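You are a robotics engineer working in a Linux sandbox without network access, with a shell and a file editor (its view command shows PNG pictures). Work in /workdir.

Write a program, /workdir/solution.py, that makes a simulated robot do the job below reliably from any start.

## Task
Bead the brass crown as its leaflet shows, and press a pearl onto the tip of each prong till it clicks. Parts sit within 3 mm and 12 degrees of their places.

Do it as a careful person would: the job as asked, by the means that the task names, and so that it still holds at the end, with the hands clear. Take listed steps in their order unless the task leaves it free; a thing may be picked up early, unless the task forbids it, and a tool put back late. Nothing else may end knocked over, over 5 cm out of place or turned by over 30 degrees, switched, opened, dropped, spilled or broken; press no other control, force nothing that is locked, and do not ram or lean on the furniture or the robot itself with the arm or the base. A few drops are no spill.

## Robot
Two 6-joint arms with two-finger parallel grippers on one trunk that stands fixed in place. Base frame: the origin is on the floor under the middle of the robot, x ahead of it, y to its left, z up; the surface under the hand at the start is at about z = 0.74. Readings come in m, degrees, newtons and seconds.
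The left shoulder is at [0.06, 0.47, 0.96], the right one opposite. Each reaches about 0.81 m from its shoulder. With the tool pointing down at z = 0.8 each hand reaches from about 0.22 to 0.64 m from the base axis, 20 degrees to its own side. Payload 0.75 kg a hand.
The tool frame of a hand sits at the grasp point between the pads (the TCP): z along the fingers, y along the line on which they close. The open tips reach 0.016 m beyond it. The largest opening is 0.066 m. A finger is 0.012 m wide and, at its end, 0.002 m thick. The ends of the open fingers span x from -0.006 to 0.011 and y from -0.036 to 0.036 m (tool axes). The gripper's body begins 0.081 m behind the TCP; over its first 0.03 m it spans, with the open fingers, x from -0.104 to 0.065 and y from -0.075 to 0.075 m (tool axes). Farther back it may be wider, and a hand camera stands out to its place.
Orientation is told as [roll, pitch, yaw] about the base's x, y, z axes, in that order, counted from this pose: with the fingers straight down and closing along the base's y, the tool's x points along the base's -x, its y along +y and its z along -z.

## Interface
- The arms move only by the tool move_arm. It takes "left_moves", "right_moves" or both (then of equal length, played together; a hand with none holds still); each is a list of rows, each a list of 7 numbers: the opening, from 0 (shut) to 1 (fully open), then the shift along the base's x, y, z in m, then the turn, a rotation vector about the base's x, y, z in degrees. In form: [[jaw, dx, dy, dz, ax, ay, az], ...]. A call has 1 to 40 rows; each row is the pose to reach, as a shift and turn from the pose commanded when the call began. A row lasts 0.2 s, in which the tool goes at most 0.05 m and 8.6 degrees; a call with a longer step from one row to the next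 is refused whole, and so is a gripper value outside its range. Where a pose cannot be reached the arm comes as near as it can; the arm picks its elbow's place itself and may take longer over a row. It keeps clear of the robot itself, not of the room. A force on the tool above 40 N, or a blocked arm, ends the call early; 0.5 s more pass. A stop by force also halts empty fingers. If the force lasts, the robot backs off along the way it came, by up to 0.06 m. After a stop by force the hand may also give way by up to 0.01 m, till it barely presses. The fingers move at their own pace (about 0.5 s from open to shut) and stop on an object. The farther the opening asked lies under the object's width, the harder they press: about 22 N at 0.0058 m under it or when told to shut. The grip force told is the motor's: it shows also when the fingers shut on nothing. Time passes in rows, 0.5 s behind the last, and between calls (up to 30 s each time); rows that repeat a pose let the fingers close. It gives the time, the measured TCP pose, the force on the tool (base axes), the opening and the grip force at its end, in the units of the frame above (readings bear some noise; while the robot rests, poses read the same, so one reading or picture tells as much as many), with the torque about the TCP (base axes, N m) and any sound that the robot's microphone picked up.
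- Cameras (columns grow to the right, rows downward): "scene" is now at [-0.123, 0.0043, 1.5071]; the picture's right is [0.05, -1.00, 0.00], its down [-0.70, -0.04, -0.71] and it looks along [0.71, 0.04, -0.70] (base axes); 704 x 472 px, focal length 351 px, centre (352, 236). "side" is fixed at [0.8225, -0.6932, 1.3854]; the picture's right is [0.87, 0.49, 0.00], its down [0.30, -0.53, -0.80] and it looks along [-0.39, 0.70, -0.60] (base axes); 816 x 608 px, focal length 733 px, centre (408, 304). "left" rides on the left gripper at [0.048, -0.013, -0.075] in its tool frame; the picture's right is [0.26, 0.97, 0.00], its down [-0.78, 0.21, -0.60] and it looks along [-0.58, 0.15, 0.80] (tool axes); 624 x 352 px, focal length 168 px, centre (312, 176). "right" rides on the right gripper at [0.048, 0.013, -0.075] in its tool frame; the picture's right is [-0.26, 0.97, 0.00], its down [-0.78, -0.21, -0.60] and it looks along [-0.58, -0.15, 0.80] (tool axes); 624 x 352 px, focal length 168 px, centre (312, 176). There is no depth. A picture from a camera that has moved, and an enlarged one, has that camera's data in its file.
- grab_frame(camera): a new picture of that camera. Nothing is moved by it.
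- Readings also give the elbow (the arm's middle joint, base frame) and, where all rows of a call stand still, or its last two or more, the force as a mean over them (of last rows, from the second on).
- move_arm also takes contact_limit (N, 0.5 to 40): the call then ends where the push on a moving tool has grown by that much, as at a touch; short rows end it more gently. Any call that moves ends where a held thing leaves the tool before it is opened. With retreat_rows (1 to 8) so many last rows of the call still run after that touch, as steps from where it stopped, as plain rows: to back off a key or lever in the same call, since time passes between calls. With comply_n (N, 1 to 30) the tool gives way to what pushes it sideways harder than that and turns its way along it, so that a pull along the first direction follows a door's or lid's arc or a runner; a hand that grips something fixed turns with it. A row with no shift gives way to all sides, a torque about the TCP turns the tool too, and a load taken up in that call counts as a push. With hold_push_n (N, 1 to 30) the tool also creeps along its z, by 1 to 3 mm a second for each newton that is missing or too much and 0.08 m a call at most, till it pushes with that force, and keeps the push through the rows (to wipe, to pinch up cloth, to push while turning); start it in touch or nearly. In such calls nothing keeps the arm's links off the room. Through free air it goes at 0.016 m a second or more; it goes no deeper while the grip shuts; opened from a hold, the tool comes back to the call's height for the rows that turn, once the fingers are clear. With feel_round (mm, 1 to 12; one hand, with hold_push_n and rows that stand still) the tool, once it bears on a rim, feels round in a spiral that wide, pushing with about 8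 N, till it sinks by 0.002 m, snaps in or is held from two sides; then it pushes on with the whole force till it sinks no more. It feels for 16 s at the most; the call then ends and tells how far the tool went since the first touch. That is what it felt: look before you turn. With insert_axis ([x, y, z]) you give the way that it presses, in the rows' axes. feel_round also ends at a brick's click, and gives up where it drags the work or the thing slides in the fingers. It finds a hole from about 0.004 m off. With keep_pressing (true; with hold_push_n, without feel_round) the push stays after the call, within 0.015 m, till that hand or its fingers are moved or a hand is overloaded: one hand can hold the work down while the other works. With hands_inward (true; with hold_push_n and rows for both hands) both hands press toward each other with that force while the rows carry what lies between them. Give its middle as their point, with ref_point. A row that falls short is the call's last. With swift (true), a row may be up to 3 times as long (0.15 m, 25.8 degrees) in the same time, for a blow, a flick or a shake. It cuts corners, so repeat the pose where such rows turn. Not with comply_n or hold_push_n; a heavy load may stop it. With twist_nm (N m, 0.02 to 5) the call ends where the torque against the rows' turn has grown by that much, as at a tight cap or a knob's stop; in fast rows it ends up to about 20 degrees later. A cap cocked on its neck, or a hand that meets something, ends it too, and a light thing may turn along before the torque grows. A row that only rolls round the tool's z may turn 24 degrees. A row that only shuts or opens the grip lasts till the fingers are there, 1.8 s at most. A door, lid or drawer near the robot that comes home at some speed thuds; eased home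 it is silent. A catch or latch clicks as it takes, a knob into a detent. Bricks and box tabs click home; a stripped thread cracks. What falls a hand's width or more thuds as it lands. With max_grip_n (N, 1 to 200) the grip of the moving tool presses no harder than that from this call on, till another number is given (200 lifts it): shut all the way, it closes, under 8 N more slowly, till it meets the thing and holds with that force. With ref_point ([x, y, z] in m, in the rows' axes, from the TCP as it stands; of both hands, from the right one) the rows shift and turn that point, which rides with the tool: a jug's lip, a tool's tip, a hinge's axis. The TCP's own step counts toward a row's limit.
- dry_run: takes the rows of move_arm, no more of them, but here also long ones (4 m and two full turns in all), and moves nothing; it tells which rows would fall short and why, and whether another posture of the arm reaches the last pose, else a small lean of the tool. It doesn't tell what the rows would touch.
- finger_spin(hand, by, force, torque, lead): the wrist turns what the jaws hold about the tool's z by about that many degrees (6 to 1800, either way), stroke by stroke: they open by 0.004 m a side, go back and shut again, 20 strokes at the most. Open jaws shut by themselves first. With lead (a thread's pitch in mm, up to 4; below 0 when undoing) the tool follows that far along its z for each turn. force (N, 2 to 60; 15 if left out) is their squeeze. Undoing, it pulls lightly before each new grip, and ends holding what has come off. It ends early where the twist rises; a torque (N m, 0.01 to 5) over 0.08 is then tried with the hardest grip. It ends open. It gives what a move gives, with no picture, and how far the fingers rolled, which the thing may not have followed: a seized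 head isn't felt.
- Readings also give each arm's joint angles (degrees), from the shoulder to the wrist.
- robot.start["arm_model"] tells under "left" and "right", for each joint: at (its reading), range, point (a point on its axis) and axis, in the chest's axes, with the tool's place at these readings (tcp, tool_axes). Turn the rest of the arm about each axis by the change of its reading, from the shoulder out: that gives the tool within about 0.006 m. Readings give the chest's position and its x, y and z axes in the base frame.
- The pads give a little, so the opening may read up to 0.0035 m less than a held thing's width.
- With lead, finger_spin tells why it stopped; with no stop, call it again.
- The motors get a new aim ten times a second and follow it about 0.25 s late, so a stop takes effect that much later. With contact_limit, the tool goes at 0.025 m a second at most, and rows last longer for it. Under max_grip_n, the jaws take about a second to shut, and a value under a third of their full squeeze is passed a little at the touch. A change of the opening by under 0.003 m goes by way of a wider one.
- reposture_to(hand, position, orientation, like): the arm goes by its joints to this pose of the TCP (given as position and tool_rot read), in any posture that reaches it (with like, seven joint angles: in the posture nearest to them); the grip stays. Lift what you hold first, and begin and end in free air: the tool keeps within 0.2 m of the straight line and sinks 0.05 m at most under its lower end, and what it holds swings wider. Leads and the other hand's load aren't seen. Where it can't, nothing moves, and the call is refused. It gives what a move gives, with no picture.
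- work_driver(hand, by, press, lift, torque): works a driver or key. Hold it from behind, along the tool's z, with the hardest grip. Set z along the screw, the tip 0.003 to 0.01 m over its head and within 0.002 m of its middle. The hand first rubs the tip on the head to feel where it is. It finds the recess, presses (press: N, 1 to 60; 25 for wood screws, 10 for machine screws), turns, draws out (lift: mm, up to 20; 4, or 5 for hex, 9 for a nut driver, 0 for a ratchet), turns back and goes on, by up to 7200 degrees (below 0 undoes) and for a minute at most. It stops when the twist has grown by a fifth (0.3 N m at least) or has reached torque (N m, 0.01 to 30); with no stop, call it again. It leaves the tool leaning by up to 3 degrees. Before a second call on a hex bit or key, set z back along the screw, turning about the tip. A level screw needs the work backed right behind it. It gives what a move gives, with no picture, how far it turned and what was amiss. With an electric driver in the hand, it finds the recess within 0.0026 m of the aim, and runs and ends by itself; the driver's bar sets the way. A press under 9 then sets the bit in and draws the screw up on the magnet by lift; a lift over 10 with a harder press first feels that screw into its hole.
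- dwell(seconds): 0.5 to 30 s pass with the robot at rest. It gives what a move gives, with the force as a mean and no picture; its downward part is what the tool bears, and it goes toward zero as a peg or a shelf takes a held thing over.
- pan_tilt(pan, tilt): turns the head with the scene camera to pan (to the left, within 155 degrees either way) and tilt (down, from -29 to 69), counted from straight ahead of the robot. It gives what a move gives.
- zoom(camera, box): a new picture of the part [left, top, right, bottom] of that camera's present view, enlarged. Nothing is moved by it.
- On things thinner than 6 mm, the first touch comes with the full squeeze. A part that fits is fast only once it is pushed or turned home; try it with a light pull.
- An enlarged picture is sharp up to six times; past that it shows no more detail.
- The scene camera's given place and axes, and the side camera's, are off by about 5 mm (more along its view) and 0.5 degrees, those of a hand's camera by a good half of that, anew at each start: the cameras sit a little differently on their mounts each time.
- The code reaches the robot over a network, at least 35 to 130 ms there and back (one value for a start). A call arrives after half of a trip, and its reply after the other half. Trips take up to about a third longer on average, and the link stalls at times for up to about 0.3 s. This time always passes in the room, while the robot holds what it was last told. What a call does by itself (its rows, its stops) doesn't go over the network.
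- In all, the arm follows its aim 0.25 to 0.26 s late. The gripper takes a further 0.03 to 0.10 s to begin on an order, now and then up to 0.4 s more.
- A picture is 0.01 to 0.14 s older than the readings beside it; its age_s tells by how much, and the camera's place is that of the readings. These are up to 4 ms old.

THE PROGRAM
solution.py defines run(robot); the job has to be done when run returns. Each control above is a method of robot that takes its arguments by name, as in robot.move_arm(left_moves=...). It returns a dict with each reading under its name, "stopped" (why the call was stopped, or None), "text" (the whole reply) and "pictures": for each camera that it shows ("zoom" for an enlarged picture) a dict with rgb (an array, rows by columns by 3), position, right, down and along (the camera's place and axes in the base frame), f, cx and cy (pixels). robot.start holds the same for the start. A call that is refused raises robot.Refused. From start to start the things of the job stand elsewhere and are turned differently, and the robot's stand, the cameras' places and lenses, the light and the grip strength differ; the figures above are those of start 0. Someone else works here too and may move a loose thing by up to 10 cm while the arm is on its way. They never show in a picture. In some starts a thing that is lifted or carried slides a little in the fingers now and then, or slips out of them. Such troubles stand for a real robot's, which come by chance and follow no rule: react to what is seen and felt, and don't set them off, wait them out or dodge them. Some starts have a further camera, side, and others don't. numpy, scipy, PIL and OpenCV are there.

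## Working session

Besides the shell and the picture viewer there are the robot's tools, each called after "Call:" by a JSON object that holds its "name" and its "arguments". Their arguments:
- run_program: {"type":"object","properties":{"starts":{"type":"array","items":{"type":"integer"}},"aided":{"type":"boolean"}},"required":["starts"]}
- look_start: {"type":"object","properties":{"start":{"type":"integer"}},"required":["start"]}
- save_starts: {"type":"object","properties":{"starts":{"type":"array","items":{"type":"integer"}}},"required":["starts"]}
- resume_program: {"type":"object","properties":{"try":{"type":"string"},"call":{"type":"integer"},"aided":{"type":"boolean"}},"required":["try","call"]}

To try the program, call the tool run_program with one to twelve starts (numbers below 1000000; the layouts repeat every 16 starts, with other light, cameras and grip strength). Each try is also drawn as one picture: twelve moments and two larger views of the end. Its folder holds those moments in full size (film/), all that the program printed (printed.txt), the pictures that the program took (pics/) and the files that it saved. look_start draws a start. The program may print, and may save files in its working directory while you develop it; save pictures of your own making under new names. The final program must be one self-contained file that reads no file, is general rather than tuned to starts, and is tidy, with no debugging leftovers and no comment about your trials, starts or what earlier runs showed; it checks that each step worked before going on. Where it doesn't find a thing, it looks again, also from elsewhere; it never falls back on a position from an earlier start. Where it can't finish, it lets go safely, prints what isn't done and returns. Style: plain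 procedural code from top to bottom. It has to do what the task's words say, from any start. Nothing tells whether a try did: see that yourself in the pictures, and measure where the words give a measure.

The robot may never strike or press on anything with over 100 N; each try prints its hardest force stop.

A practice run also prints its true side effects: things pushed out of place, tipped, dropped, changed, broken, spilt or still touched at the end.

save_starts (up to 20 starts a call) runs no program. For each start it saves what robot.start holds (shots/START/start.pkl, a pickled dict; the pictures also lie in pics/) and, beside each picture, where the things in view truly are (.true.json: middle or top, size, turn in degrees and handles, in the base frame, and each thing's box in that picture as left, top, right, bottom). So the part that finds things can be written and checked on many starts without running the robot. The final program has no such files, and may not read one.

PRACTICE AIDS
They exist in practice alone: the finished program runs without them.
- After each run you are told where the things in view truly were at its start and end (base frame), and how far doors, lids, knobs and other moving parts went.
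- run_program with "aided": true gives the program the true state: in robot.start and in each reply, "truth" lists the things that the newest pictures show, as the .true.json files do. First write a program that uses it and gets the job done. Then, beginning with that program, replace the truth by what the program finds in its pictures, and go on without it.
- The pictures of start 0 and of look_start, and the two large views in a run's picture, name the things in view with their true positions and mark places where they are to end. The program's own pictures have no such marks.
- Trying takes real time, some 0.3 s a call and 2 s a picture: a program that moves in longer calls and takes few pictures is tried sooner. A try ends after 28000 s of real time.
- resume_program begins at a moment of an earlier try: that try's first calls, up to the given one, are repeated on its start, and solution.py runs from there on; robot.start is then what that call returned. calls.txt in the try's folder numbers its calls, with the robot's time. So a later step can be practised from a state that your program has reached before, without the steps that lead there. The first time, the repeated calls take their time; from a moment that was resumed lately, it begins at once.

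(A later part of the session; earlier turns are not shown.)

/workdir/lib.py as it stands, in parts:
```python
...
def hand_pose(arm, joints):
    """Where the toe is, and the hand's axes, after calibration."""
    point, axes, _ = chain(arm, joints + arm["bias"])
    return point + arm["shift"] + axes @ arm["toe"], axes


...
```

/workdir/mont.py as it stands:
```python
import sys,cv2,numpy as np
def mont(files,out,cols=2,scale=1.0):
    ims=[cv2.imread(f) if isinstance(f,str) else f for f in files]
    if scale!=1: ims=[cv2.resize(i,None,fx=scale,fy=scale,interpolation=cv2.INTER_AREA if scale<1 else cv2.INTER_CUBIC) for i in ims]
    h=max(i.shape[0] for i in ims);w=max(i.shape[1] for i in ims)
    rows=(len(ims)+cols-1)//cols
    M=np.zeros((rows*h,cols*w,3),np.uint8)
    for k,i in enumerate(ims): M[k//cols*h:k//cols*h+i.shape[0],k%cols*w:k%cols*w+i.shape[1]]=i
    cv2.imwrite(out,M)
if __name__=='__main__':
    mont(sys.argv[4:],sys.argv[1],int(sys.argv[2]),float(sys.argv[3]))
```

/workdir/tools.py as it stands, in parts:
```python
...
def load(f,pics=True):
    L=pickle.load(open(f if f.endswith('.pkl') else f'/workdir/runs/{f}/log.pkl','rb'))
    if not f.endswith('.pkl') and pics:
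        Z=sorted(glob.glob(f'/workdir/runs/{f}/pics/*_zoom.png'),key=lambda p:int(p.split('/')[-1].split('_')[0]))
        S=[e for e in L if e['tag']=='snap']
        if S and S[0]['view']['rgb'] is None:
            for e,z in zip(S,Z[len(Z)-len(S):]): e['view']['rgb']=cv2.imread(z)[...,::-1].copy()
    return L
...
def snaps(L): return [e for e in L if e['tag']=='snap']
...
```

```bash
cd /workdir; for a in "302 368 392" "305 345 390" "303 470 496"; do set -- $a; echo "== $1"; awk -v a=$2 -v b=$3 '$1>=a && $1<=b' runs/070_start$1/say.txt | cut -c1-130; done; python3 - <<'E'
from tools import *
for r,a,b in (('070_start302',362,388),('070_start305',340,367)):
    L=load(r,pics=False)
    for e in snaps(L):
        if a<=e['n']<=b and e['truth'] and e['name']!='scene':
            toe=hand_pose(e['arm'],e['arm']['now'])[0]
            t=min([t for t in e['truth'] if 'pearl' in t['name']],key=lambda t:np.linalg.norm(t['centre']-toe))
            print(e['n'],t['centre'][2],t.get('tilt'),end=' | ')
    print()
E
```

```text
== 302
 372 over [0.6 -0.5 2.2] held [0.5 -0.0 1.9]
 376 aligned [0.3 -0.4 2.3]
 378 lowered [-0.4 -1.6 -5.6] held [0.4 -0.0 1.8]
 379 pressed None 0  [-8.6, -9.7, 6.7]
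 380 pressed None 0  [-3.8, -4.1, 7.7]
 381 pressed 1 8  [-6.6, -8.4, 7.5]
 382 pressed 0 6  [12.8, 14.5, -1.3]
 383 pressed 1 14  [-5.2, -7.0, 8.1]
 386 NO CLICK True [-0.5 -1.4 0.6] [0.5 0.0 1.8]
 389 lowered -0.0064
 390 lowered -0.0023
 391 lowered -0.0005
== 305
 346 over [-3.0 -1.4 10.2] held [-0.3 -0.0 2.0]
 355 over [0.2 -0.3 2.6] held [-0.4 -0.1 1.9]
 355 aligned [0.2 -0.3 2.6]
 357 lowered [-0.8 0.4 -5.8] held [-0.4 -0.2 2.0]
 358 pressed None 0  [-4.0, 3.1, 7.4]
 359 pressed None 0  [-9.7, 8.8, 9.4]
 360 pressed 1 8  [-10.3, 7.5, 9.2]
 361 pressed 0 6  [-0.8, 0.9, -1.2]
 362 pressed 1 14  [-8.5, 6.9, 9.2]
 365 NO CLICK True [-0.5 -0.1 0.7] [-0.5 -0.7 2.0]
 368 lowered -0.0063
 369 lowered -0.0041
 370 lowered -0.0006
 375 stance pearl [0.0 0.0 1000.0] 0.6128
 377 stance pearl [0.0 0.0 1000.0] 0.5885
 379 stance pearl [0.0 0.0 1000.0] 0.6301
 381 stance pearl [0.0 0.0 1000.0] 0.6008
 384 stance pearl [0.0 0.0 1000.0] 0.2723
 386 stance pearl [0.0 0.0 1000.0] 0.6080
 388 stance pearl [0.0 0.0 1000.0] 0.6141
 388 RIGHTING inf [415.0 350.0 740.0]
 388 SETBACK 1 2.1555 
== 303
 470 lowered -0.0006
 473 PLAN left pearl [415.0 -105.0 740.0] 1 tilt 38 room 0.0270 0.0109 
 476 see pearl [2.0 -2.2 -30.2]
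 478 see pearl [0.1 -1.4 -1.3]
 480 before grip [0.5 0.3 0.1]
 481 gap 0.0145
 484 over [0.1 -2.4 12.2] held [-1.0 -0.1 1.3]
 487 over [0.2 -0.4 2.2] held [-1.1 -0.2 1.2]
 487 aligned [0.2 -0.4 2.2]
 489 lowered [0.1 -0.6 -4.6] held [-1.1 -0.1 1.2]
 490 pressed None 0 snap [-5.0, 3.2, 4.2]
 493 PLAN right pearl [533.2 -71.9 740.0] [450.0 -70.0 740.0] tilt 22 room 0.0016 0.0278 
 496 SETBACK 1 12.0101 
367 0.821 19 | 372 0.818 20 | 378 0.81 20 | 386 0.816 21 | 
341 0.747 0 | 346 0.822 7 | 355 0.814 6 | 357 0.805 6 | 365 0.812 10 | 
```

```bash
cd /workdir && cat t41.py | head -30; python3 t41.py 070_start304 | cut -c1-220; grep -E "TRAY|RIM" runs/070_start304/say.txt | cut -c1-100 | paste -sd' '
```

```text
import sys,re,glob
for r in sys.argv[1:]:
  for f in sorted(glob.glob(f'/workdir/runs/{r}*/say.txt')):
    print('==',f.split('/')[-2]); out=[];t=0
    for l in open(f):
        w=l.split()
        if len(w)<2: continue
        if w[1]=='hang':
            t+=int(w[2]); m=re.search(r'h (\S+) F (\S+) slip \[(\S+) (\S+) (\S+)\] lean (\S+)',l)
            out.append(f'{t}:h{float(m[1]):.0f},F{m[2]},s{m[3]},l{m[6]}')
        elif w[1] in('PIN','END','TRAY','RIM','shifted','stopped:') or (w[1]=='PLAN' and 'pinned' in l):
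            if out: print('   ',' '.join(out if len(out)<9 else out[:2]+out[4:-3:3]+out[-3:])); out=[];t=0
            print(' ',re.sub(r'array|np.int64|\s+',' ',l[5:].strip())[:120])
== 070_start304
  PLAN left red [570.1 173.2 746.0] [557.8 183.5 746.0] tilt 7 room 0.0061 0.0049 pinned -31
    1:h1,F-6.0,s0.5,l-4 2:h1,F-5.3,s0.9,l-4 3:h2,F-4.8,s1.2,l-6 4:h2,F-4.6,s1.5,l-6 6:h3,F-4.0,s2.0,l-6 8:h4,F-3.6,s2.4,l-6
  TRAY [-0.3 1.9 0.0] -6
  PLAN left red [568.1 175.2 746.0] [574.1 185.6 746.0] tilt 10 room 0.0073 0.0067 pinned -79
    1:h4,F-4.1,s0.4,l-6 2:h5,F-3.9,s0.6,l-6 3:h6,F-2.9,s0.6,l-6
  TRAY [3.8 1.6 0.0] -18
  RIM [570.4 297.6 750.0] -20 7 1.5 0.0054 [565.9 301.1 742.2]
  TRAY [0.7 -4.3 0.0] -1
  PLAN left red [570.3 169.7 746.0] [558.1 180.0 746.0] tilt 7 room 0.0052 0.0052 pinned -29
    1:h2,F-4.8,s-0.5,l-2 2:h3,F-4.7,s-0.6,l-2 3:h3,F-4.0,s-0.7,l-4 4:h4,F-4.1,s-0.9,l0
  TRAY [4.5 -4.4 0.0] -5
  PLAN left red [573.1 169.0 746.0] [575.2 180.8 746.0] tilt 10 room 0.0073 0.0052 pinned -73
    1:h4,F-4.6,s0.1,l-6
  TRAY [8.6 -4.0 0.0] -11
  RIM [562.9 290.9 750.0] -13 7 1.4 0.0053 [560.6 296.5 742.3]
  TRAY [0.7 -1.9 0.0] -1
  PLAN left red [570.8 171.7 746.0] [555.7 177.2 746.0] tilt 7 room 0.0057 0.0084 pinned -33
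    1:h7,F-2.4,s-0.1,l-10 2:h8,F-2.3,s0.0,l-10 3:h8,F-2.2,s0.1,l-10 4:h8,F-1.8,s0.3,l-10 6:h9,F-1.9,s0.6,l-10 8:h9,F-1.8,s0.7,l-10 10:h9,F-1.7,s0.9,l-12
  TRAY [6.4 -3.4 0.0] -9
  PLAN left red [573.9 169.9 746.0] [579.9 180.3 746.0] tilt 13 room 0.0074 0.0065 pinned -80
    1:h0,F-1.7,s0.6,l-6 2:h3,F-4.5,s1.6,l-6 3:h4,F-5.4,s2.4,l-6 4:h4,F-4.8,s3.4,l-6
  TRAY [9.1 -0.1 0.0] -20
  RIM [578.3 296.1 750.0] -22 7 1.6 0.0052 [576.3 299.5 742.3]
  TRAY [1.1 -5.4 0.0] -1
  PLAN left red [570.5 168.0 746.0] [558.2 178.2 746.0] tilt 10 room 0.0061 0.0076 pinned -24
    1:h1,F-7.7,s0.2,l-4 2:h2,F-7.1,s0.7,l-4 6:h3,F-6.3,s1.4,l-4 10:h4,F-5.5,s1.8,l-6 12:h5,F-4.9,s1.9,l-6 16:h6,F-4.7,s2.1,l-6
  TRAY [-2.6 -3.3 0.0] -0
  PLAN left red [567.8 170.4 746.0] [573.8 180.8 746.0] tilt 10 room 0.0070 0.0060 pinned -72
    1:h1,F-1.3,s0.8,l-6 2:h2,F-0.3,s1.6,l-6 3:h2,F-2.8,s2.8,l-6 4:h3,F-4.8,s3.6,l-6 6:h4,F-4.5,s5.1,l-6
  TRAY [-2.7 2.6 0.0] -12
  RIM [552.7 297.7 750.0] -14 7 1.4 0.0052 [549.2 301.6 742.3]
  TRAY [1.6 -4.3 0.0] -1
  PLAN left red [571.1 168.3 746.0] [558.8 178.5 746.0] tilt 7 room 0.0065 0.0045 pinned -33
    1:h1,F-6.6,s0.9,l-4 2:h1,F-6.0,s1.7,l-4 3:h2,F-6.0,s2.0,l-6 4:h3,F-5.0,s2.7,l-4 6:h4,F-4.7,s3.5,l-4
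  TRAY [-0.1 -0.8 0.0] -9
  PLAN left red [567.5 172.2 746.0] [573.5 182.6 746.0] tilt 10 room 0.0076 0.0060 pinned -77
    1:h1,F-0.4,s1.9,l-6 2:h1,F-0.6,s2.6,l-6 3:h2,F-2.9,s2.7,l-6 4:h3,F-4.5,s3.1,l-8 6:h3,F-5.1,s3.6,l-8 8:h4,F-4.7,s4.6,l-6
  TRAY [1.2 4.2 0.0] -17
  RIM [565.3 300.2 750.0] -19 7 1.5 0.0054 [562.6 303.7 742.2]
  TRAY [3.6 -5.0 0.0] -1
  PLAN left red [573.5 168.8 746.0] [561.3 179.1 746.0] tilt 10 room 0.0055 0.0062 pinned -27
    1:h1,F-7.3,s1.1,l0 2:h2,F-7.1,s2.4,l-4 3:h2,F-6.1,s3.1,l-4 4:h3,F-5.7,s3.7,l-4
  TRAY [5.9 -4.1 0.0] -13
  RIM [562.5 291.2 750.0] -15 7 1.4 0.0055 [560.2 295.2 742.4]
  TRAY [3.0 -4.4 0.0] -0
  PLAN left red [572.3 170.6 746.0] [578.3 180.9 746.0] tilt 10 room 0.0065 0.0040 pinned -56
    1:h1,F-6.8,s0.6,l-4 2:h2,F-2.0,s1.4,l-4 3:h2,F-5.1,s1.8,l-4 4:h3,F-5.5,s2.5,l-4 6:h4,F-5.4,s3.1,l-4
  TRAY [-5.1 -2.4 0.0] 5
  PLAN left red [565.9 172.3 746.0] [556.7 180.0 746.0] tilt 7 room 0.0048 0.0046 pinned -18
    1:h1,F-6.6,s-1.4,l-2 2:h3,F-6.2,s-0.6,l-2 6:h4,F-5.2,s-1.4,l-2 12:h6,F-4.7,s-1.4,l-2 24:h8,F-3.6,s-1.4,l-2 36:h9,F-2.9,s-1.4,l-2 52:h10,F-2.4,s-1.3,l-2 76:h11,F-1.8,s-1.4,l-4 114:h12,F-1.6,s-1.4,l-4 159:h12,F-1.4,s-1
  shifted -6 ( ([-0.0082, -0. , 0.0039]),  (-6))
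  TRAY [-1.1 -2.9 0.0] 7
 218 TRAY [-0.3 1.9 0.0] -6  245 TRAY [3.8 1.6 0.0] -18  252 RIM [570.4 297.6 750.0] -20 7 1.5 0.0054 [565.9 301.1 742.2]  260 TRAY [0.7 -4.3 0.0] -1  289 TRAY [4.5 -4.4 0.0] -5  310 TRAY [8.6 -4.0 0.0] -11  317 RIM [562.9 290.9 750.0] -13 7 1.4 0.0053 [560.6 296.5 742.3]  325 TRAY [0.7 -1.9 0.0] -1  362 TRAY [6.4 -3.4 0.0] -9  392 TRAY [9.1 -0.1 0.0] -20  399 RIM [578.3 296.1 750.0] -22 7 1.6 0.0052 [576.3 299.5 742.3]  407 TRAY [1.1 -5.4 0.0] -1  448 TRAY [-2.6 -3.3 0.0] -0  477 TRAY [-2.7 2.6 0.0] -12  484 RIM [552.7 297.7 750.0] -14 7 1.4 0.0052 [549.2 301.6 742.3]  492 TRAY [1.6 -4.3 0.0] -1  525 TRAY [-0.1 -0.8 0.0] -9  561 TRAY [1.2 4.2 0.0] -17  568 RIM [565.3 300.2 750.0] -19 7 1.5 0.0054 [562.6 303.7 742.2]  576 TRAY [3.6 -5.0 0.0] -1  607 TRAY [5.9 -4.1 0.0] -13  614 RIM [562.5 291.2 750.0] -15 7 1.4 0.0055 [560.2 295.2 742.4]  622 TRAY [3.0 -4.4 0.0] -0  655 TRAY [-5.1 -2.4 0.0] 5  754 TRAY [-1.1 -2.9 0.0] 7
```

```bash
cd /workdir; wc -l src/*.py; cat src/p0_head.py; cat src/p5_plan.py
```

```text
   31 src/dev.py
   83 src/p0_head.py
  280 src/p1_arm.py
  377 src/p2_vision.py
   90 src/p3_setup.py
  230 src/p4_survey.py
  249 src/p5_plan.py
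  482 src/p6_job.py
 1822 total
"""Thread the crown's beads onto its prongs and press a pearl onto each tip.

Lengths are in metres and joint angles in degrees. A hand's "toe" is the point midway between
the lowest corners of its two fingertips.
"""
import itertools

import cv2
import numpy as np
from scipy.spatial.transform import Rotation

UP = np.array([0.0, 0.0, 1.0])
TABLE = 0.74
NO_WAY = {"cost": np.inf}

# The leaflet's steps: what goes onto which prong, counted from the robot's left
STEPS = (
    dict(enumerate(("blue", "green", "red", "green", "red", "green", "blue"))),
    {3: "red"},
    {3: "yellow"},
    dict.fromkeys(range(7), "pearl"),
)

# The arms and grippers
SIDES = {"left": 1, "right": -1}
TOOL_DOWN = np.diag([-1.0, 1.0, -1.0])
WRIST_TO_TOOL = np.array([[0.0, 0.0, 1.0], [0.0, 1.0, 0.0], [-1.0, 0.0, 0.0]])
JOINT_AXES = (2, 1, 1, 0, 1, 0)
LINKS = np.array([[0, 0, 0], [0.05955, 0, 0.3], [0.3, 0, 0], [0, 0, 0], [0, 0, 0], [0.19974, 0, 0]])
JOINT_LOW = np.array([-170, -100, 6, -170, -100, -170])
JOINT_HIGH = np.array([170, 67, 174, 170, 120, 170])
JOINT_DOUBT = np.array([0.9, 0.7, 0.9, 2.3, 1.5, 1.3])
MAP_DOUBT = np.array([0.007, 0.007, 0.002])
STIFFNESS = np.array([43, 265, 227, 10.4, 37, 10.4])
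STOP_SCATTER = np.array([0.08, 0.08, 0.15, 0.2, 0.13])
LEAST_STEP = np.array([0.2, 0.2, 0.4, 0.25, 0.15])
FULL_GAP = 0.066
TOE = np.array([0.0071, 0.0, 0.0159])
FINGER = np.array([[-0.2, 1.5, 0.4], [0, 0, 0], [-9.8, 0, 0], [8.2, 18.4, -39.6], [-28.5, 5.3, -40],
                   [12, 5.3, -40]]) / 1000
FINGER_EDGES = (((0, 0.012, 0.014), (0, 0.0053, 0.008)), ((0, 0.0082, 0.01), (0.0016, 0.0184, 0.028)),
                ((-0.0098, -0.0285, -0.035), (0.0015, 0.0065, 0.01)))
BODY_EDGES = ((0.02, 0.075, -0.091), (0.02, 0.075, -0.12), (-0.04, 0.075, -0.091), (0.04, 0.03, -0.087),
              (0.058, 0.03, -0.087), (0.058, 0.03, -0.115), (-0.111, 0.03, -0.09))
CROWN_TILTS = (34, 38, 42, 46)
TABLE_TILTS = (4, 10, 16, 22, 28, 34, 40, 46)
LIGHT_GRIP, FULL_GRIP = 14, 200

# The crown, in its own axes: x away from the tall prong, z up from the tops of the cups
CUP_HEIGHT = 0.042
RING = 0.076
PRONG_ANGLES = np.radians(180 + 27 * np.arange(-3, 4))
CUPS = RING * np.c_[np.cos(PRONG_ANGLES), np.sin(PRONG_ANGLES), np.zeros(7)]
PRONG_LENGTHS = np.array([23, 23, 27, 53, 27, 23, 23]) / 1000
LAST_SLIDE = 0.005
STAND_RADIUS, STAND_HEIGHT = 0.097, 0.024

# The trays, in their own axes, and the millimetre grid on which the table is mapped
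TRAY_HALF = np.array([0.08, 0.1, 0])
TRAY_FLOOR, TRAY_RIM = 0.006, 0.012
TRAY_PINS = {
    "left": [(x, y, 0) for x in (-0.045, 0, 0.045) for y in (-0.0675, -0.0225, 0.0225, 0.0675)],
    "right": [(0.025 if k % 2 == 0 else -0.025, 0.0225 * k, 0) for k in range(-3, 4)],
}
GRID_X, GRID_Y = np.arange(0.4, 0.8, 0.001), np.arange(-0.6, 0.6, 0.001)

# The parts: their radius at heights above their underside, in millimetres
ROUND_BEAD = ([0, 0.3, 0.9, 1.85, 3.1, 4.6, 6.15, 7.7, 9.25, 10.8, 12.3, 13.55, 14.5, 15.1, 15.4],
              [2.8, 4.06, 5.56, 6.57, 7.19, 7.61, 7.83, 7.88, 7.83, 7.61, 7.19, 6.57, 5.56, 4.06, 2.8])
BIG_BEAD = ([0, 0.39, 1.17, 2.33, 3.9, 5.88, 7.8, 9.73, 11.66, 13.58, 15.56, 17.13, 18.29, 19.07, 19.46],
            [3.79, 5.04, 6.59, 7.77, 8.57, 9.09, 9.33, 9.38, 9.33, 9.09, 8.57, 7.77, 6.59, 5.04, 3.79])
PROFILES = {
    "blue": ROUND_BEAD,
    "green": ROUND_BEAD,
    "purple": ROUND_BEAD,
    "red": BIG_BEAD,
    "orange": BIG_BEAD,
    "yellow": ([0, 0.22, 0.67, 1.35, 2.25, 3.37, 4.5, 5.6, 6.7, 7.83, 8.95, 9.85, 10.53, 10.98, 11.2],
               [4.3, 5.1, 6.12, 7.0, 7.68, 8.16, 8.38, 8.42, 8.38, 8.16, 7.68, 7.0, 6.12, 5.1, 4.3]),
    "pearl": ([0, 0.92, 2.05, 3.35, 4.78, 6.27, 7.76, 9.2, 10.55, 11.72, 12.68, 13.39, 13.83, 13.98],
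              [3.98, 5.14, 6.12, 6.86, 7.31, 7.49, 7.37, 6.96, 6.29, 5.34, 4.21, 2.9, 1.48, 0]),
}

# ---------------------------------------------------------------- choosing grips and paths

def obstacles(cell, but_part=None, but_prong=None):
    """All that a hand must keep clear of, without the part or the prong that it works on."""
    crown = cell["crown"]
    angles = np.radians(np.arange(0, 360, 3))
    band = crown[1] + RING * np.c_[np.cos(angles), np.sin(angles), 0 * angles]
    pieces = [cell["furniture"], posts(band, 0.002, crown[1][2] - 0.003)]
    things = [(part["kind"], part["foot"]) for part in cell["parts"] if part is not but_part]
    for prong, stack in enumerate(cell["stacks"]):
        if prong != but_prong:
            tip = prong_tip(crown, prong)
            pieces += [posts(tip, 0.0012, tip[2]), posts(tip, 0.006, crown[1][2])]
            things += [(kind, seat(crown, prong, stack[:k])) for k, kind in enumerate(stack)]
    for kind, foot in things:
        for width, height in ((1, 0.75), (0.75, 1)):
            pieces.append(posts(foot, width * part_radius(kind), foot[2] + height * part_height(kind)))
    return np.vstack(pieces)


def hand_points(gaps):
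    """Points on the edges of a hand, from its toe and in its axes, with the fingers at these gaps."""
    depths = np.array([0, 2, 4, 7, 10, 14, 19, 25, 32, 40, 52, 66, 80]) / 1000
    edges = [np.c_[np.interp(depths, (0, 0.04, 0.08), xs), np.interp(depths, (0, 0.04, 0.08), ys), -depths]
             for xs, ys in FINGER_EDGES]
    finger = np.vstack(edges + [[[-0.003, 0.0015, 0], [-0.0065, 0.0015, 0]]])
    fingers = [(finger + [0, gap / 2, 0]) * [1, side, 1] for gap in gaps for side in (1, -1)]
    body = [(x, y, z) for x, half, z in BODY_EDGES for y in np.linspace(-half, half, int(half / 0.006) + 1)]
    return np.vstack(fingers + [body])


def clearance(toe, axes, points, walls):
    """The least room that a hand has; its far parts need more, as their place is less sure."""
    placed = toe + points @ axes.T
    doubt = 0.06 * np.linalg.norm(points, axis=1)
    room = np.min((placed[:, 2] - TABLE - doubt)[doubt > 0.004])
    low = placed[:, 2] - doubt < walls[:, 3].max(initial=0) + 0.02
    near = np.all((walls[:, :2] + walls[:, 2:3] + 0.02 > placed[:, :2].min(0))
                  & (walls[:, :2] - walls[:, 2:3] - 0.02 < placed[:, :2].max(0)), axis=1)
    placed, doubt, walls = placed[low], doubt[low], walls[near]
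    aside = np.hypot(placed[:, :1] - walls[:, 0], placed[:, 1:2] - walls[:, 1]) - walls[:, 2]
    above = placed[:, 2:] - walls[:, 3]
    gaps = np.hypot(aside.clip(0), above.clip(0)) + np.maximum(aside, above).clip(max=0)
    return min(room, np.min(gaps - doubt[:, None], initial=1))


def make_grip(arm, kind, foot, heading, tilt, spare, walls):
    """A grip with a part's waist well within the fingertips. It costs more the less room the hand has."""
    ahead, axes, width = turn(2, np.radians(heading))[:, 0], leaning(heading, tilt), 2 * part_radius(kind)
    corner = 0.0007 * UP - (part_height(kind) / 2 - 0.0007) * np.tan(np.radians(np.copysign(45, tilt) - tilt)) * ahead
    offset = corner - axes @ FINGER[2 if tilt < 0 else 1]
    beyond = 0.012 * unit((foot - shoulder(arm)) * [1, 1, 0])
    if any(posture(arm, foot + offset + beyond + lift * UP, axes) is None for lift in (0, 0.05)):
        return NO_WAY
    sight = np.linspace(axes.T @ (0.005 * UP - offset), arm["eye"] - arm["toe"], 20)[2:10]
    points = np.vstack([hand_points((width, width + spare, width + 2 * spare)), sight])
    room = clearance(foot + offset, axes, points, above_floor(walls, foot))
    return dict(cost=0.5 * max(0, 4.5 - 1000 * room)**2, arm=arm, heading=heading, tilt=tilt, foot=foot, offset=offset,
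                room=room,  #dbg
                joints=posture(arm, foot + offset, axes), jaw=(width + 2 * spare) / FULL_GAP)


def above_floor(walls, foot):
    """For a part on the table, a tray or the stand, only what rises above that is in the way."""
    return walls[walls[:, 3] > foot[2] + 0.002] if foot[2] < TABLE + CUP_HEIGHT - 0.01 else walls


def dearer(option, extra):
    return dict(option, cost=option["cost"] + extra)


def cheapest(options):
    return min(options, key=lambda option: option["cost"], default=NO_WAY)


def best_grip(arm, kind, foot, tilt, walls, spares, failed=()):
    """The heading and the opening at which a leaning hand has the most room around a part."""
    best = NO_WAY
    for offset, spare in itertools.product(sorted(range(-80, 81, 8), key=abs), spares):
        heading = bearing(arm, foot) + offset
        cost = (offset / 28)**2 + 350 * (spares[0] - spare)
        cost += sum(12 * np.exp(-((heading - other) / 15)**2) for other in failed)
        if cost < best["cost"]:
            best = cheapest([best, dearer(make_grip(arm, kind, foot, heading, tilt, spare, walls), cost)])
    return best


def pick_grips(cell, arm, part, tilts):
    """A part's best grip at each tilt, away from the headings that have failed on it."""
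    walls = obstacles(cell, but_part=part)
    failed = [heading for place, name, heading in cell["failed"]
              if name == arm["name"] and np.linalg.norm(place - part["foot"]) < 0.008]
    return [best_grip(arm, part["kind"], part["foot"], tilt, walls, (0.008, 0.005, 0.003), failed) for tilt in tilts]


def room_at(walls, spot):
    return np.min(np.linalg.norm(walls[:, :2] - spot[:2], axis=1) - walls[:, 2])


def free_spots(walls, near):
    """Places on the bare table in front of the crown, the nearest first."""
    spots = [np.array([x, y, TABLE]) for x in np.arange(0.31, 0.46, 0.035) for y in np.arange(-0.35, 0.36, 0.035)]
    return sorted((spot for spot in spots if room_at(walls, spot) > 0.035), key=lambda spot: np.linalg.norm(spot - near))


def plan_relay(cell, part, taker):
    """How to move a part to a free spot from which an arm can take it to the crown."""
    kind, walls, options = part["kind"], obstacles(cell, but_part=part), []
    for giver in cell["arms"].values():
        take = cheapest(dearer(grip, ((tilt - 30) / 12)**2)
                        for grip, tilt in zip(pick_grips(cell, giver, part, TABLE_TILTS), TABLE_TILTS))
        for spot in free_spots(walls, part["foot"]):
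            cost = take["cost"] + 6 * np.linalg.norm(spot - part["foot"])
            if cost < cheapest(options)["cost"]:
                leave = best_grip(giver, kind, spot, take["tilt"], walls, (0.005,))
                retake = best_grip(taker, kind, spot, CROWN_TILTS[1], walls, (0.008,))
                options.append(dict(cost=cost + leave["cost"] + retake["cost"], part=part, take=take, leave=leave))
    return cheapest(options)


def plan_righting(cell, part, axes):
    """Two grips whose tilts differ so that a lying part is set down with its hole turned downward.

    A hole that faces upward takes two such turns. Where there is no room for them, the part is swung round.
    """
    kind, foot, walls, arm = part["kind"], part["foot"], obstacles(cell, but_part=part), cell["busy"]
    heading, tilt = np.degrees([np.arctan2(axes[1, 2], axes[0, 2]), np.arccos(axes[2, 2])])
    half = min(tilt if tilt < 100 else tilt - 70, 78) / 2
    take = best_grip(arm, kind, foot, 20, walls, (0.008,))
    pairs = [(dearer(take, 10), make_grip(arm, kind, foot, take.get("heading", 0) + 50, 20, 0.005, walls))]
    for turned, way in [(0, 1), (180, -1)] + [(0, -1)] * int(kind != "pearl" and tilt > 80):
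        offset = (heading + turned - bearing(arm, foot) + 180) % 360 - 180
        take = make_grip(arm, kind, foot, heading + turned, 9 - way * half, 0.008, walls)
        leave = best_grip(arm, kind, foot, 9 + way * half, walls, (0.005,))
        pairs.append((dearer(take, (offset / 60)**2 + 4 * (way > 0 and kind != "pearl")), leave))
    return cheapest(dict(cost=take["cost"] + leave["cost"], take=take, leave=leave) for take, leave in pairs)


def plan_return(cell, name):
    """A grip on a tray's rim, as wide as for a pearl, both where the tray is and where it belongs."""
    walls, options = obstacles(cell), []
    for arm, edge, along, way, tilt in itertools.product(cell["arms"].values(), range(4), (-0.04, 0, 0.04), (90, -90),
                                                         (7, 16, 25, 34)):
        side = turn(2, edge * np.pi / 2)
        spot = side @ [TRAY_HALF[edge % 2] - 0.004, along, TRAY_RIM - 0.002]
        take, leave = (make_grip(arm, "pearl", middle + axes @ spot, np.degrees(yaw_of(axes @ side)) + way, tilt, 0.007, walls)
                       for axes, middle in (cell["trays"][name], cell["homes"][name]))
        if take["cost"] + leave["cost"] < np.inf:
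            winding = np.abs(take["joints"] - leave["joints"]).max() + np.abs(take["joints"][3::2]).max() / 2
            cost = take["cost"] + leave["cost"] + (tilt / 12)**2 + (winding / 40)**2 + 20 * abs(along)
            options.append(dict(cost=cost, take=take, leave=leave))
    return cheapest(options)


def plan_loosening(cell, part):
    """How to draw a part off a pin with a steep hand, and to set it down only a short way off.

    A part that is caught turns the tray till two of its ten flats lie on the pads, so the grips keep
    to those flats. By turns they close firmly along the line to the pin and lightly across it.
    """
    kind, foot, walls = part["kind"], part["foot"], obstacles(cell, but_part=part)
    tray, way = pin_under(cell, part)
    tries, take = cell["loosened"].count(kind), NO_WAY
    if tries >= 14 or strayed(cell, tray, 0.04, 25):
        return NO_WAY
    for arm, tilt, flat in itertools.product(cell["arms"].values(), range(4, 47, 3), range(0, 360, 36)):
        heading, askew = np.degrees(np.arctan2(way[1], way[0])) + flat, (flat + 90 * tries) % 180 - 90
        cost = (askew / 18)**2 + ((tilt - 8) / 6)**2 + ((heading - bearing(arm, foot) + 180) % 360 - 180)**2 / 60**2
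        if cost < take["cost"]:
            take = cheapest([take, dearer(make_grip(arm, kind, foot, heading, tilt, 0.006, walls), cost)])
    if take["cost"] == np.inf:
        return NO_WAY
    deep = UP * part_height(kind) / 2 + leaning(take["heading"], take["tilt"]) @ [0.0077, 0, 0.0072]
    take["offset"] = np.r_[deep[:2], max(deep[2], take["offset"][2])]
    leaves = []
    for length, angle in itertools.product((0.012, 0.016, 0.02), np.radians(np.arange(0, 360, 20))):
        spot = foot + length * turn(2, angle)[:, 0]
        if room_at(above_floor(walls, foot), spot) > part_radius(kind) + 0.005:
            leaves.append(dearer(make_grip(take["arm"], kind, spot, take["heading"], take["tilt"], 0.005, walls), 100 * length))
    leave = cheapest(leaves)
    return dict(cost=take["cost"] + leave["cost"], part=part, take=take, leave=leave, tray=tray,
                force=LIGHT_GRIP if tries % 2 else FULL_GRIP)


def plan_next(cell, wanted):
    """The easiest next move toward filling these prongs: onto one, to a free spot or off a pin."""
    direct, takers, takes = [], {}, {}
    parts = [part for kind in sorted(set(wanted.values()))
             for part in [part for part in cell["parts"] if part["kind"] == kind][:lacking(cell, kind)]]
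    pinned = [part for part in parts if pin_under(cell, part)]
    parts = [part for part in parts if not pin_under(cell, part)]
    for (prong, kind), arm in itertools.product(wanted.items(), cell["arms"].values()):
        if arm["side"] * (prong - 3) > 0:
            continue
        goal = seat(cell["crown"], prong, cell["stacks"][prong]) + UP * LAST_SLIDE * (kind != "pearl")
        walls = obstacles(cell, but_prong=prong)
        leaves = [best_grip(arm, kind, goal, tilt, walls, (0.004, 0.002)) for tilt in CROWN_TILTS]
        if cheapest(leaves)["cost"] < takers.get(prong, (np.inf,))[0]:
            takers[prong] = cheapest(leaves)["cost"], arm
        for index, part in enumerate(parts):
            if part["kind"] != kind or cheapest(leaves)["cost"] == np.inf:
                continue
            if (index, arm["name"]) not in takes:
                takes[index, arm["name"]] = pick_grips(cell, arm, part, CROWN_TILTS)
            for take, leave, tilt in zip(takes[index, arm["name"]], leaves, CROWN_TILTS):
                cost = take["cost"] + leave["cost"] + ((tilt - 38) / 6)**2
                order = 2 * (arm is not cell["busy"]) - 4 * arm["side"] * part["foot"][1] - 0.5 * (prong == 3)
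                direct.append(dict(cost=cost + order, effort=cost, part=part, take=take, leave=leave, prong=prong))
    easy = cheapest(option for option in direct if option["effort"] < 7)
    if easy["cost"] < np.inf:
        return easy
    options = [dict(option, cost=option["effort"]) for option in direct]
    for part in parts:
        needy = [takers[prong] for prong in takers if wanted[prong] == part["kind"]]
        if needy and part.get("relayed", 0) < 2:
            effort, taker = min(needy, key=lambda need: need[0])
            options.append(dearer(plan_relay(cell, part, taker), effort + 4))
    return cheapest(options + [dearer(plan_loosening(cell, part), 30) for part in pinned])


def clear_path(cell, arm, goal, jaw):
    """Postures that lead to a goal over a path that is no higher than it needs to be."""
    ends = arm["now"], goal
    heights = [hand_pose(arm, end)[0][2] for end in ends]
    points = hand_points((arm["gap"], FULL_GAP * (jaw or 0)))
    walls = np.vstack([obstacles(cell), posts(cell["stand"], 1, TABLE)])
    for height in np.arange(TABLE + 0.04, TABLE + 0.15, 0.01):
        start, end = (shifted(arm, joints, UP * max(0, height - z)) for joints, z in zip(ends, heights))
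        if all(clearance(*hand_pose(arm, joints), points, walls) > 0.014 for joints in stretch(arm, start, end, 0.012)):
            break
    note("travel", height=height)  #dbg
    return [start] * int(height > heights[0]) + [end] + [goal] * int(height > heights[1])


def travel(cell, arm, goal, jaw=None):
    """Go to a posture with the other arm out of the way. A move that ends early is taken up once more."""
    for other in cell["arms"].values():
        if other is not arm and other is cell["busy"]:
            rest(cell, other)
    cell["busy"] = arm
    return any(move(cell, arm, clear_path(cell, arm, goal, jaw), jaw) for _ in range(2))


def rest(cell, arm):
    if arm is cell["busy"]:
        travel(cell, arm, rest_posture(arm))
        cell["busy"] = None
```

```bash
cd /workdir; cat src/p1_arm.py
```

```text
# ---------------------------------------------------------------- geometry

def unit(v):
    return v / np.linalg.norm(v, axis=-1, keepdims=True)


def turn(axis, angle):
    """Rotation by an angle in radians about coordinate axis 0, 1 or 2."""
    i, j = (axis + 1) % 3, (axis + 2) % 3
    matrix = np.eye(3)
    matrix[i, i] = matrix[j, j] = np.cos(angle)
    matrix[j, i] = np.sin(angle)
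    matrix[i, j] = -matrix[j, i]
    return matrix


def yaw_of(axes):
    return np.arctan2(axes[1, 0], axes[0, 0])


def spin(vector):
    return Rotation.from_rotvec(vector).as_matrix()


def spin_between(start, end):
    return Rotation.from_matrix(end @ start.T).as_rotvec()


def leaning(heading, tilt):
    """Axes of a hand that points down, leaning by tilt toward a compass heading."""
    return turn(2, np.radians(heading)) @ turn(1, -np.radians(tilt)) @ TOOL_DOWN


def shoulder(arm):
    return np.array([0.06, 0.47 * arm["side"], 0.96])


def bearing(arm, point):
    offset = point - shoulder(arm)
    return np.degrees(np.arctan2(offset[1], offset[0]))


def chain(arm, joints):
    """TCP position, tool axes and Jacobian (per degree) in a posture."""
    signs = np.where(np.array(JOINT_AXES) == 1, 1, -arm["side"])
    angles = np.radians(signs * joints - [0, 0, 90, 0, 0, 0])
    point, axes, pivots, hinges = shoulder(arm), np.eye(3), [], []
    for axis, sign, angle, link in zip(JOINT_AXES, signs, angles, LINKS):
        pivots.append(point)
        hinges.append(sign * axes[:, axis])
        axes = axes @ turn(axis, angle)
        point = point + axes @ link
    jacobian = np.hstack([np.cross(hinges, point - np.array(pivots)), hinges]).T
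    return point, axes @ WRIST_TO_TOOL, np.radians(jacobian)


def hand_pose(arm, joints):
    """Where the toe is, and the hand's axes, after calibration."""
    point, axes, _ = chain(arm, joints + arm["bias"])
    return point + arm["shift"] + axes @ arm["toe"], axes


def posture(arm, toe, axes):
    """Joint angles that give the hand this pose, or None where it is out of reach or too near the trunk."""
    wrist = toe - arm["shift"] - axes @ (arm["toe"] + LINKS[5, 0] * UP) - shoulder(arm)
    out, span = np.hypot(*wrist[:2]), np.linalg.norm(wrist)
    upper, fore = np.linalg.norm(LINKS[1]), LINKS[2, 0]
    if wrist[0] < 0.125 or not 0.15 < span < upper + fore - 0.008:
        return None
    rise = np.arctan2(wrist[2], out) + np.arccos((upper**2 + span**2 - fore**2) / (2 * upper * span))
    lift = np.arctan2(LINKS[1, 2], LINKS[1, 0]) - rise
    droop = -np.arctan2(wrist[2] - upper * np.sin(rise), out - upper * np.cos(rise))
    swing = np.arctan2(wrist[1], wrist[0])
    rest = (turn(2, swing) @ turn(1, droop)).T @ axes @ WRIST_TO_TOOL.T
    roll = (np.arctan2(rest[1, 0], -rest[2, 0]) + np.pi / 2) % np.pi - np.pi / 2
    rest = turn(0, -roll) @ rest
    pitch = np.arctan2(-rest[2, 0], rest[0, 0])
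    twirl = np.arctan2(-rest[1, 2], rest[1, 1])
    side = arm["side"]
    joints = np.degrees([-side * swing, lift, droop - lift + np.pi / 2, -side * roll, pitch, -side * twirl])
    joints -= arm["bias"]
    return joints if np.all((joints > JOINT_LOW) & (joints < JOINT_HIGH)) else None


def posture_near(arm, joints, toe, axes):
    """The posture next to the given one that brings the toe to a point, about in these axes."""
    weights = np.array([1000, 1000, 1000, 60, 60, 60])
    start = joints
    for _ in range(8):
        now, now_axes = hand_pose(arm, joints)
        error = np.r_[toe - now, spin_between(now_axes, axes)] * weights
        rows = np.vstack([chain(arm, joints + arm["bias"])[2] * weights[:, None], 0.06 * np.eye(6)])
        joints = joints + np.linalg.lstsq(rows, np.r_[error, 0.06 * (start - joints)], rcond=None)[0]
    return joints


def toe_of(arm):
    return hand_pose(arm, arm["now"])[0]


def shifted(arm, joints, shift):
    toe, axes = hand_pose(arm, joints)
    return posture_near(arm, joints, toe + shift, axes)


# ---------------------------------------------------------------- moving the soft arms

def read_pose(reply, name):
    axes = Rotation.from_euler("xyz", reply[name + "_tool_rot"], degrees=True).as_matrix()
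    return np.array(reply[name + "_position"]), axes @ TOOL_DOWN


def take_readings(cell, reply):
    """Store a reply's readings; the coarse joint angles are sharpened by the finer pose."""
    weights = np.r_[[12000] * 3, [1150] * 3]
    for name, arm in cell["arms"].items():
        if name + "_position" not in reply:
            continue
        joints = np.delete(reply[name + "_joint angles"], 2)
        point, axes = read_pose(reply, name)
        now, now_axes, jacobian = chain(arm, joints)
        error = np.r_[point - now, spin_between(now_axes, axes)] * weights
        rows = np.vstack([jacobian * weights[:, None], 33 * np.eye(6)])
        arm["now"] = joints + np.linalg.lstsq(rows, np.r_[error, np.zeros(6)], rcond=None)[0]
        arm["gap"] = reply[name + "_finger_gap"]
    cell["heard"] += " " + str(reply.get("heard") or "")
    cell["reply"] = reply  #dbg


def lead(arm, joints, way):
    """How far a command must lie off a posture to bear the weight and beat friction one way."""
    point, _, jacobian = chain(arm, joints)
    far = (np.hypot(*(point - shoulder(arm))[:2]) - 0.35) / 0.33
    sag = -np.degrees(jacobian[2]) * [0, 0, 1.17, 1.5, 1.5, 0] + [0, 0.5 + 0.85 * far, 0, 0, 0, 0]
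    band = np.array([0.17, 0.5 + 0.5 * far, 0.4, 0.3, 0.2, 0.25])
    return band * way - sag


def anchor(cell, arm, joints):
    """Go to a posture by the joints, so that the arm's command is known exactly again."""
    aim = joints + lead(arm, joints, 0)
    point, axes, _ = chain(arm, aim)
    angles = Rotation.from_matrix(axes @ TOOL_DOWN).as_euler("xyz", degrees=True)
    try:
        take_readings(cell, cell["robot"].reposture_to(
            hand=arm["name"], position=point.tolist(), orientation=angles.tolist(),
            like=np.insert(aim, 2, 0).tolist()))
        arm["aim"] = aim
    except cell["robot"].Refused:
        say("REFUSED")  #dbg
        arm["aim"] = arm["now"] + lead(arm, arm["now"], 0)


def rows_between(arm, start, end, pace, turning):
    """How many rows lie between two postures, at so many metres and radians to a row."""
    (a, a_axes, _), (b, b_axes, _) = chain(arm, start), chain(arm, end)
    return max(np.linalg.norm(b - a) / pace, np.linalg.norm(spin_between(a_axes, b_axes)) / turning)


def play(cell, arm, aims, jaw=None):
    """Send joint commands as rows. Tells whether all of them were played."""
    arm["jaw"] = arm["jaw"] if jaw is None else jaw
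    aims = [aim for a, b in zip([arm["aim"]] + aims, aims)
            for aim in np.linspace(a, b, int(rows_between(arm, a, b, 0.04, 0.12)) + 2)[1:]]
    for first in range(0, len(aims), 40):
        start, start_axes, _ = chain(arm, arm["aim"])
        rows = []
        for aim in aims[first:first + 40]:
            point, axes, _ = chain(arm, aim)
            rows.append(np.r_[arm["jaw"], point - start, np.degrees(spin_between(start_axes, axes))].tolist())
        before = arm["now"], arm["aim"]  #dbg
        reply = cell["robot"].move_arm(**{arm["name"] + "_moves": rows})
        take_readings(cell, reply)
        arm["aim"] = aim
        note("play", hand=arm["name"], before=before, aims=aims[first:first + 40], now=arm["now"])  #dbg
        if reply["stopped"] or "out of reach" in reply["text"]:
            say("stopped:", reply["stopped"], reply["text"][:300])  #dbg
            anchor(cell, arm, arm["now"])
            return False
    if abs(arm["now"][3] - arm["aim"][3]) > 2.5 + 25 / max(abs(arm["now"][4]), 2):
        say("wrist drift", arm["now"], arm["aim"])  #dbg
        anchor(cell, arm, arm["now"])
    return True


def stretch(arm, start, end, pace):
    """Postures along a smooth joint move, about one pace of the hand apart."""
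    length = max(rows_between(arm, start, end, pace, 0.08), np.abs(end - start).max() / 9, abs(end[0] - start[0]) / 2.4)
    steps = np.linspace(0, 1, int(1.15 * length) + 3)
    steps = np.sin(np.pi / 2 * steps)**2
    path = start + np.outer(steps, end - start)
    # The forearm and the hand don't turn against each other while the wrist is straight.
    bent = np.minimum(np.abs(path[1:, 4]), np.abs(path[:-1, 4])).clip(0.01, 8)**2
    bent = np.r_[0, np.cumsum(bent * np.diff(steps))]
    late = (bent / bent[-1] - steps) * (end[3] - start[3])
    return path + np.outer(late, [0, 0, 0, 1, 0, -1])


def move(cell, arm, goals, jaw=None, pace=0.025):
    """Lead the measured joints through these postures."""
    aims, start = [], arm["now"]
    for goal in goals:
        way = np.sign(goal - start) * (np.abs(goal - start) > 0.02)
        aims += [joints + lead(arm, joints, way) for joints in stretch(arm, start, goal, pace)]
        start = goal
    return play(cell, arm, aims, jaw)


def glide(cell, arm, shift, pace):
    """Shift the hand along a straight line, one pace to a row."""
    count = int(np.linalg.norm(shift) / pace) + 1
    path = [shifted(arm, arm["now"], shift * min(k / count, 1)) for k in range(count + 2)]
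    way = np.sign(path[-1] - path[0]) * (np.abs(path[-1] - path[0]) > 0.02)
    return play(cell, arm, [joints + lead(arm, joints, way) for joints in path])


def sway(cell, arm, pivot, axis, angle, force):
    """Turn the hand about an axis to one side, to the other and back, while it presses down."""
    toe, axes = hand_pose(arm, arm["now"])
    joints, aims = arm["now"], []
    for share in np.sin(np.linspace(0, 2 * np.pi, 25))[1:]:
        turned = spin(np.radians(share * angle) * axis)
        pose = pivot + turned @ (toe - pivot), turned @ axes
        if posture(arm, *pose) is not None:
            step = posture_near(arm, joints, *pose) - joints
            joints = joints + step
            push = np.degrees(np.degrees(chain(arm, joints)[2][2]) * force / STIFFNESS)
            aims.append(joints + lead(arm, joints, np.sign(step) * (np.abs(step) > 0.02)) - push)
    return play(cell, arm, aims)


def set_jaw(cell, arm, jaw, rows=3):
    """Open or shut the fingers while every joint rests in the middle of its friction."""
    return play(cell, arm, [arm["now"] + lead(arm, arm["now"], 0)] * rows, jaw)


def limit_grip(cell, arm, newtons):
    rows = {arm["name"] + "_moves": [[arm["jaw"], 0, 0, 0, 0, 0, 0]]}
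    take_readings(cell, cell["robot"].move_arm(max_grip_n=newtons, **rows))


def nudge(arm, error, measure):
    """The joint step that best removes an error of the toe, given how joints stick and scatter."""
    jacobian = chain(arm, arm["now"] + arm["bias"])[2][:, :5]
    effect = np.vstack([measure @ jacobian[:3], 14 * jacobian[3:]])
    wanted = np.r_[measure @ error, np.zeros(3)]
    best, best_cost = np.zeros(5), wanted @ wanted
    for used in itertools.product((False, True), repeat=5):
        used = np.array(used)
        if not used.any():
            continue
        step = np.zeros(5)
        step[used] = np.linalg.lstsq(effect[:, used], wanted, rcond=None)[0]
        real = np.sign(step) * np.maximum(np.abs(step), LEAST_STEP)
        cost = np.sum((effect @ real - wanted)**2) + np.sum((effect * STOP_SCATTER * used)**2)
        if cost < best_cost:
            best, best_cost = step, cost
    if not best.any():
        best = np.linalg.lstsq(effect, wanted, rcond=None)[0]
    return np.r_[best, 0]


def settle(cell, arm, toe, directions, slack, tries=8):
    """Nudge the toe to a point till it is within the slack along each of three directions."""
    measure = directions / np.array(slack)[:, None]
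    for attempt in range(tries + 1):
        error = toe - hand_pose(arm, arm["now"])[0]
        note("settle", hand=arm["name"], attempt=attempt, error=directions @ error, slack=slack)  #dbg
        if np.abs(measure @ error).max() <= 1:
            return True
        if attempt == tries or not move(cell, arm, [arm["now"] + nudge(arm, error, measure)]):
            return False


def hand_directions(arm):
    """Rows: level and ahead of the hand, level and along its closing line, and up."""
    across = unit(hand_pose(arm, arm["now"])[1][:, 1] * [1, 1, 0])
    return np.array([np.cross(across, UP), across, UP])
```

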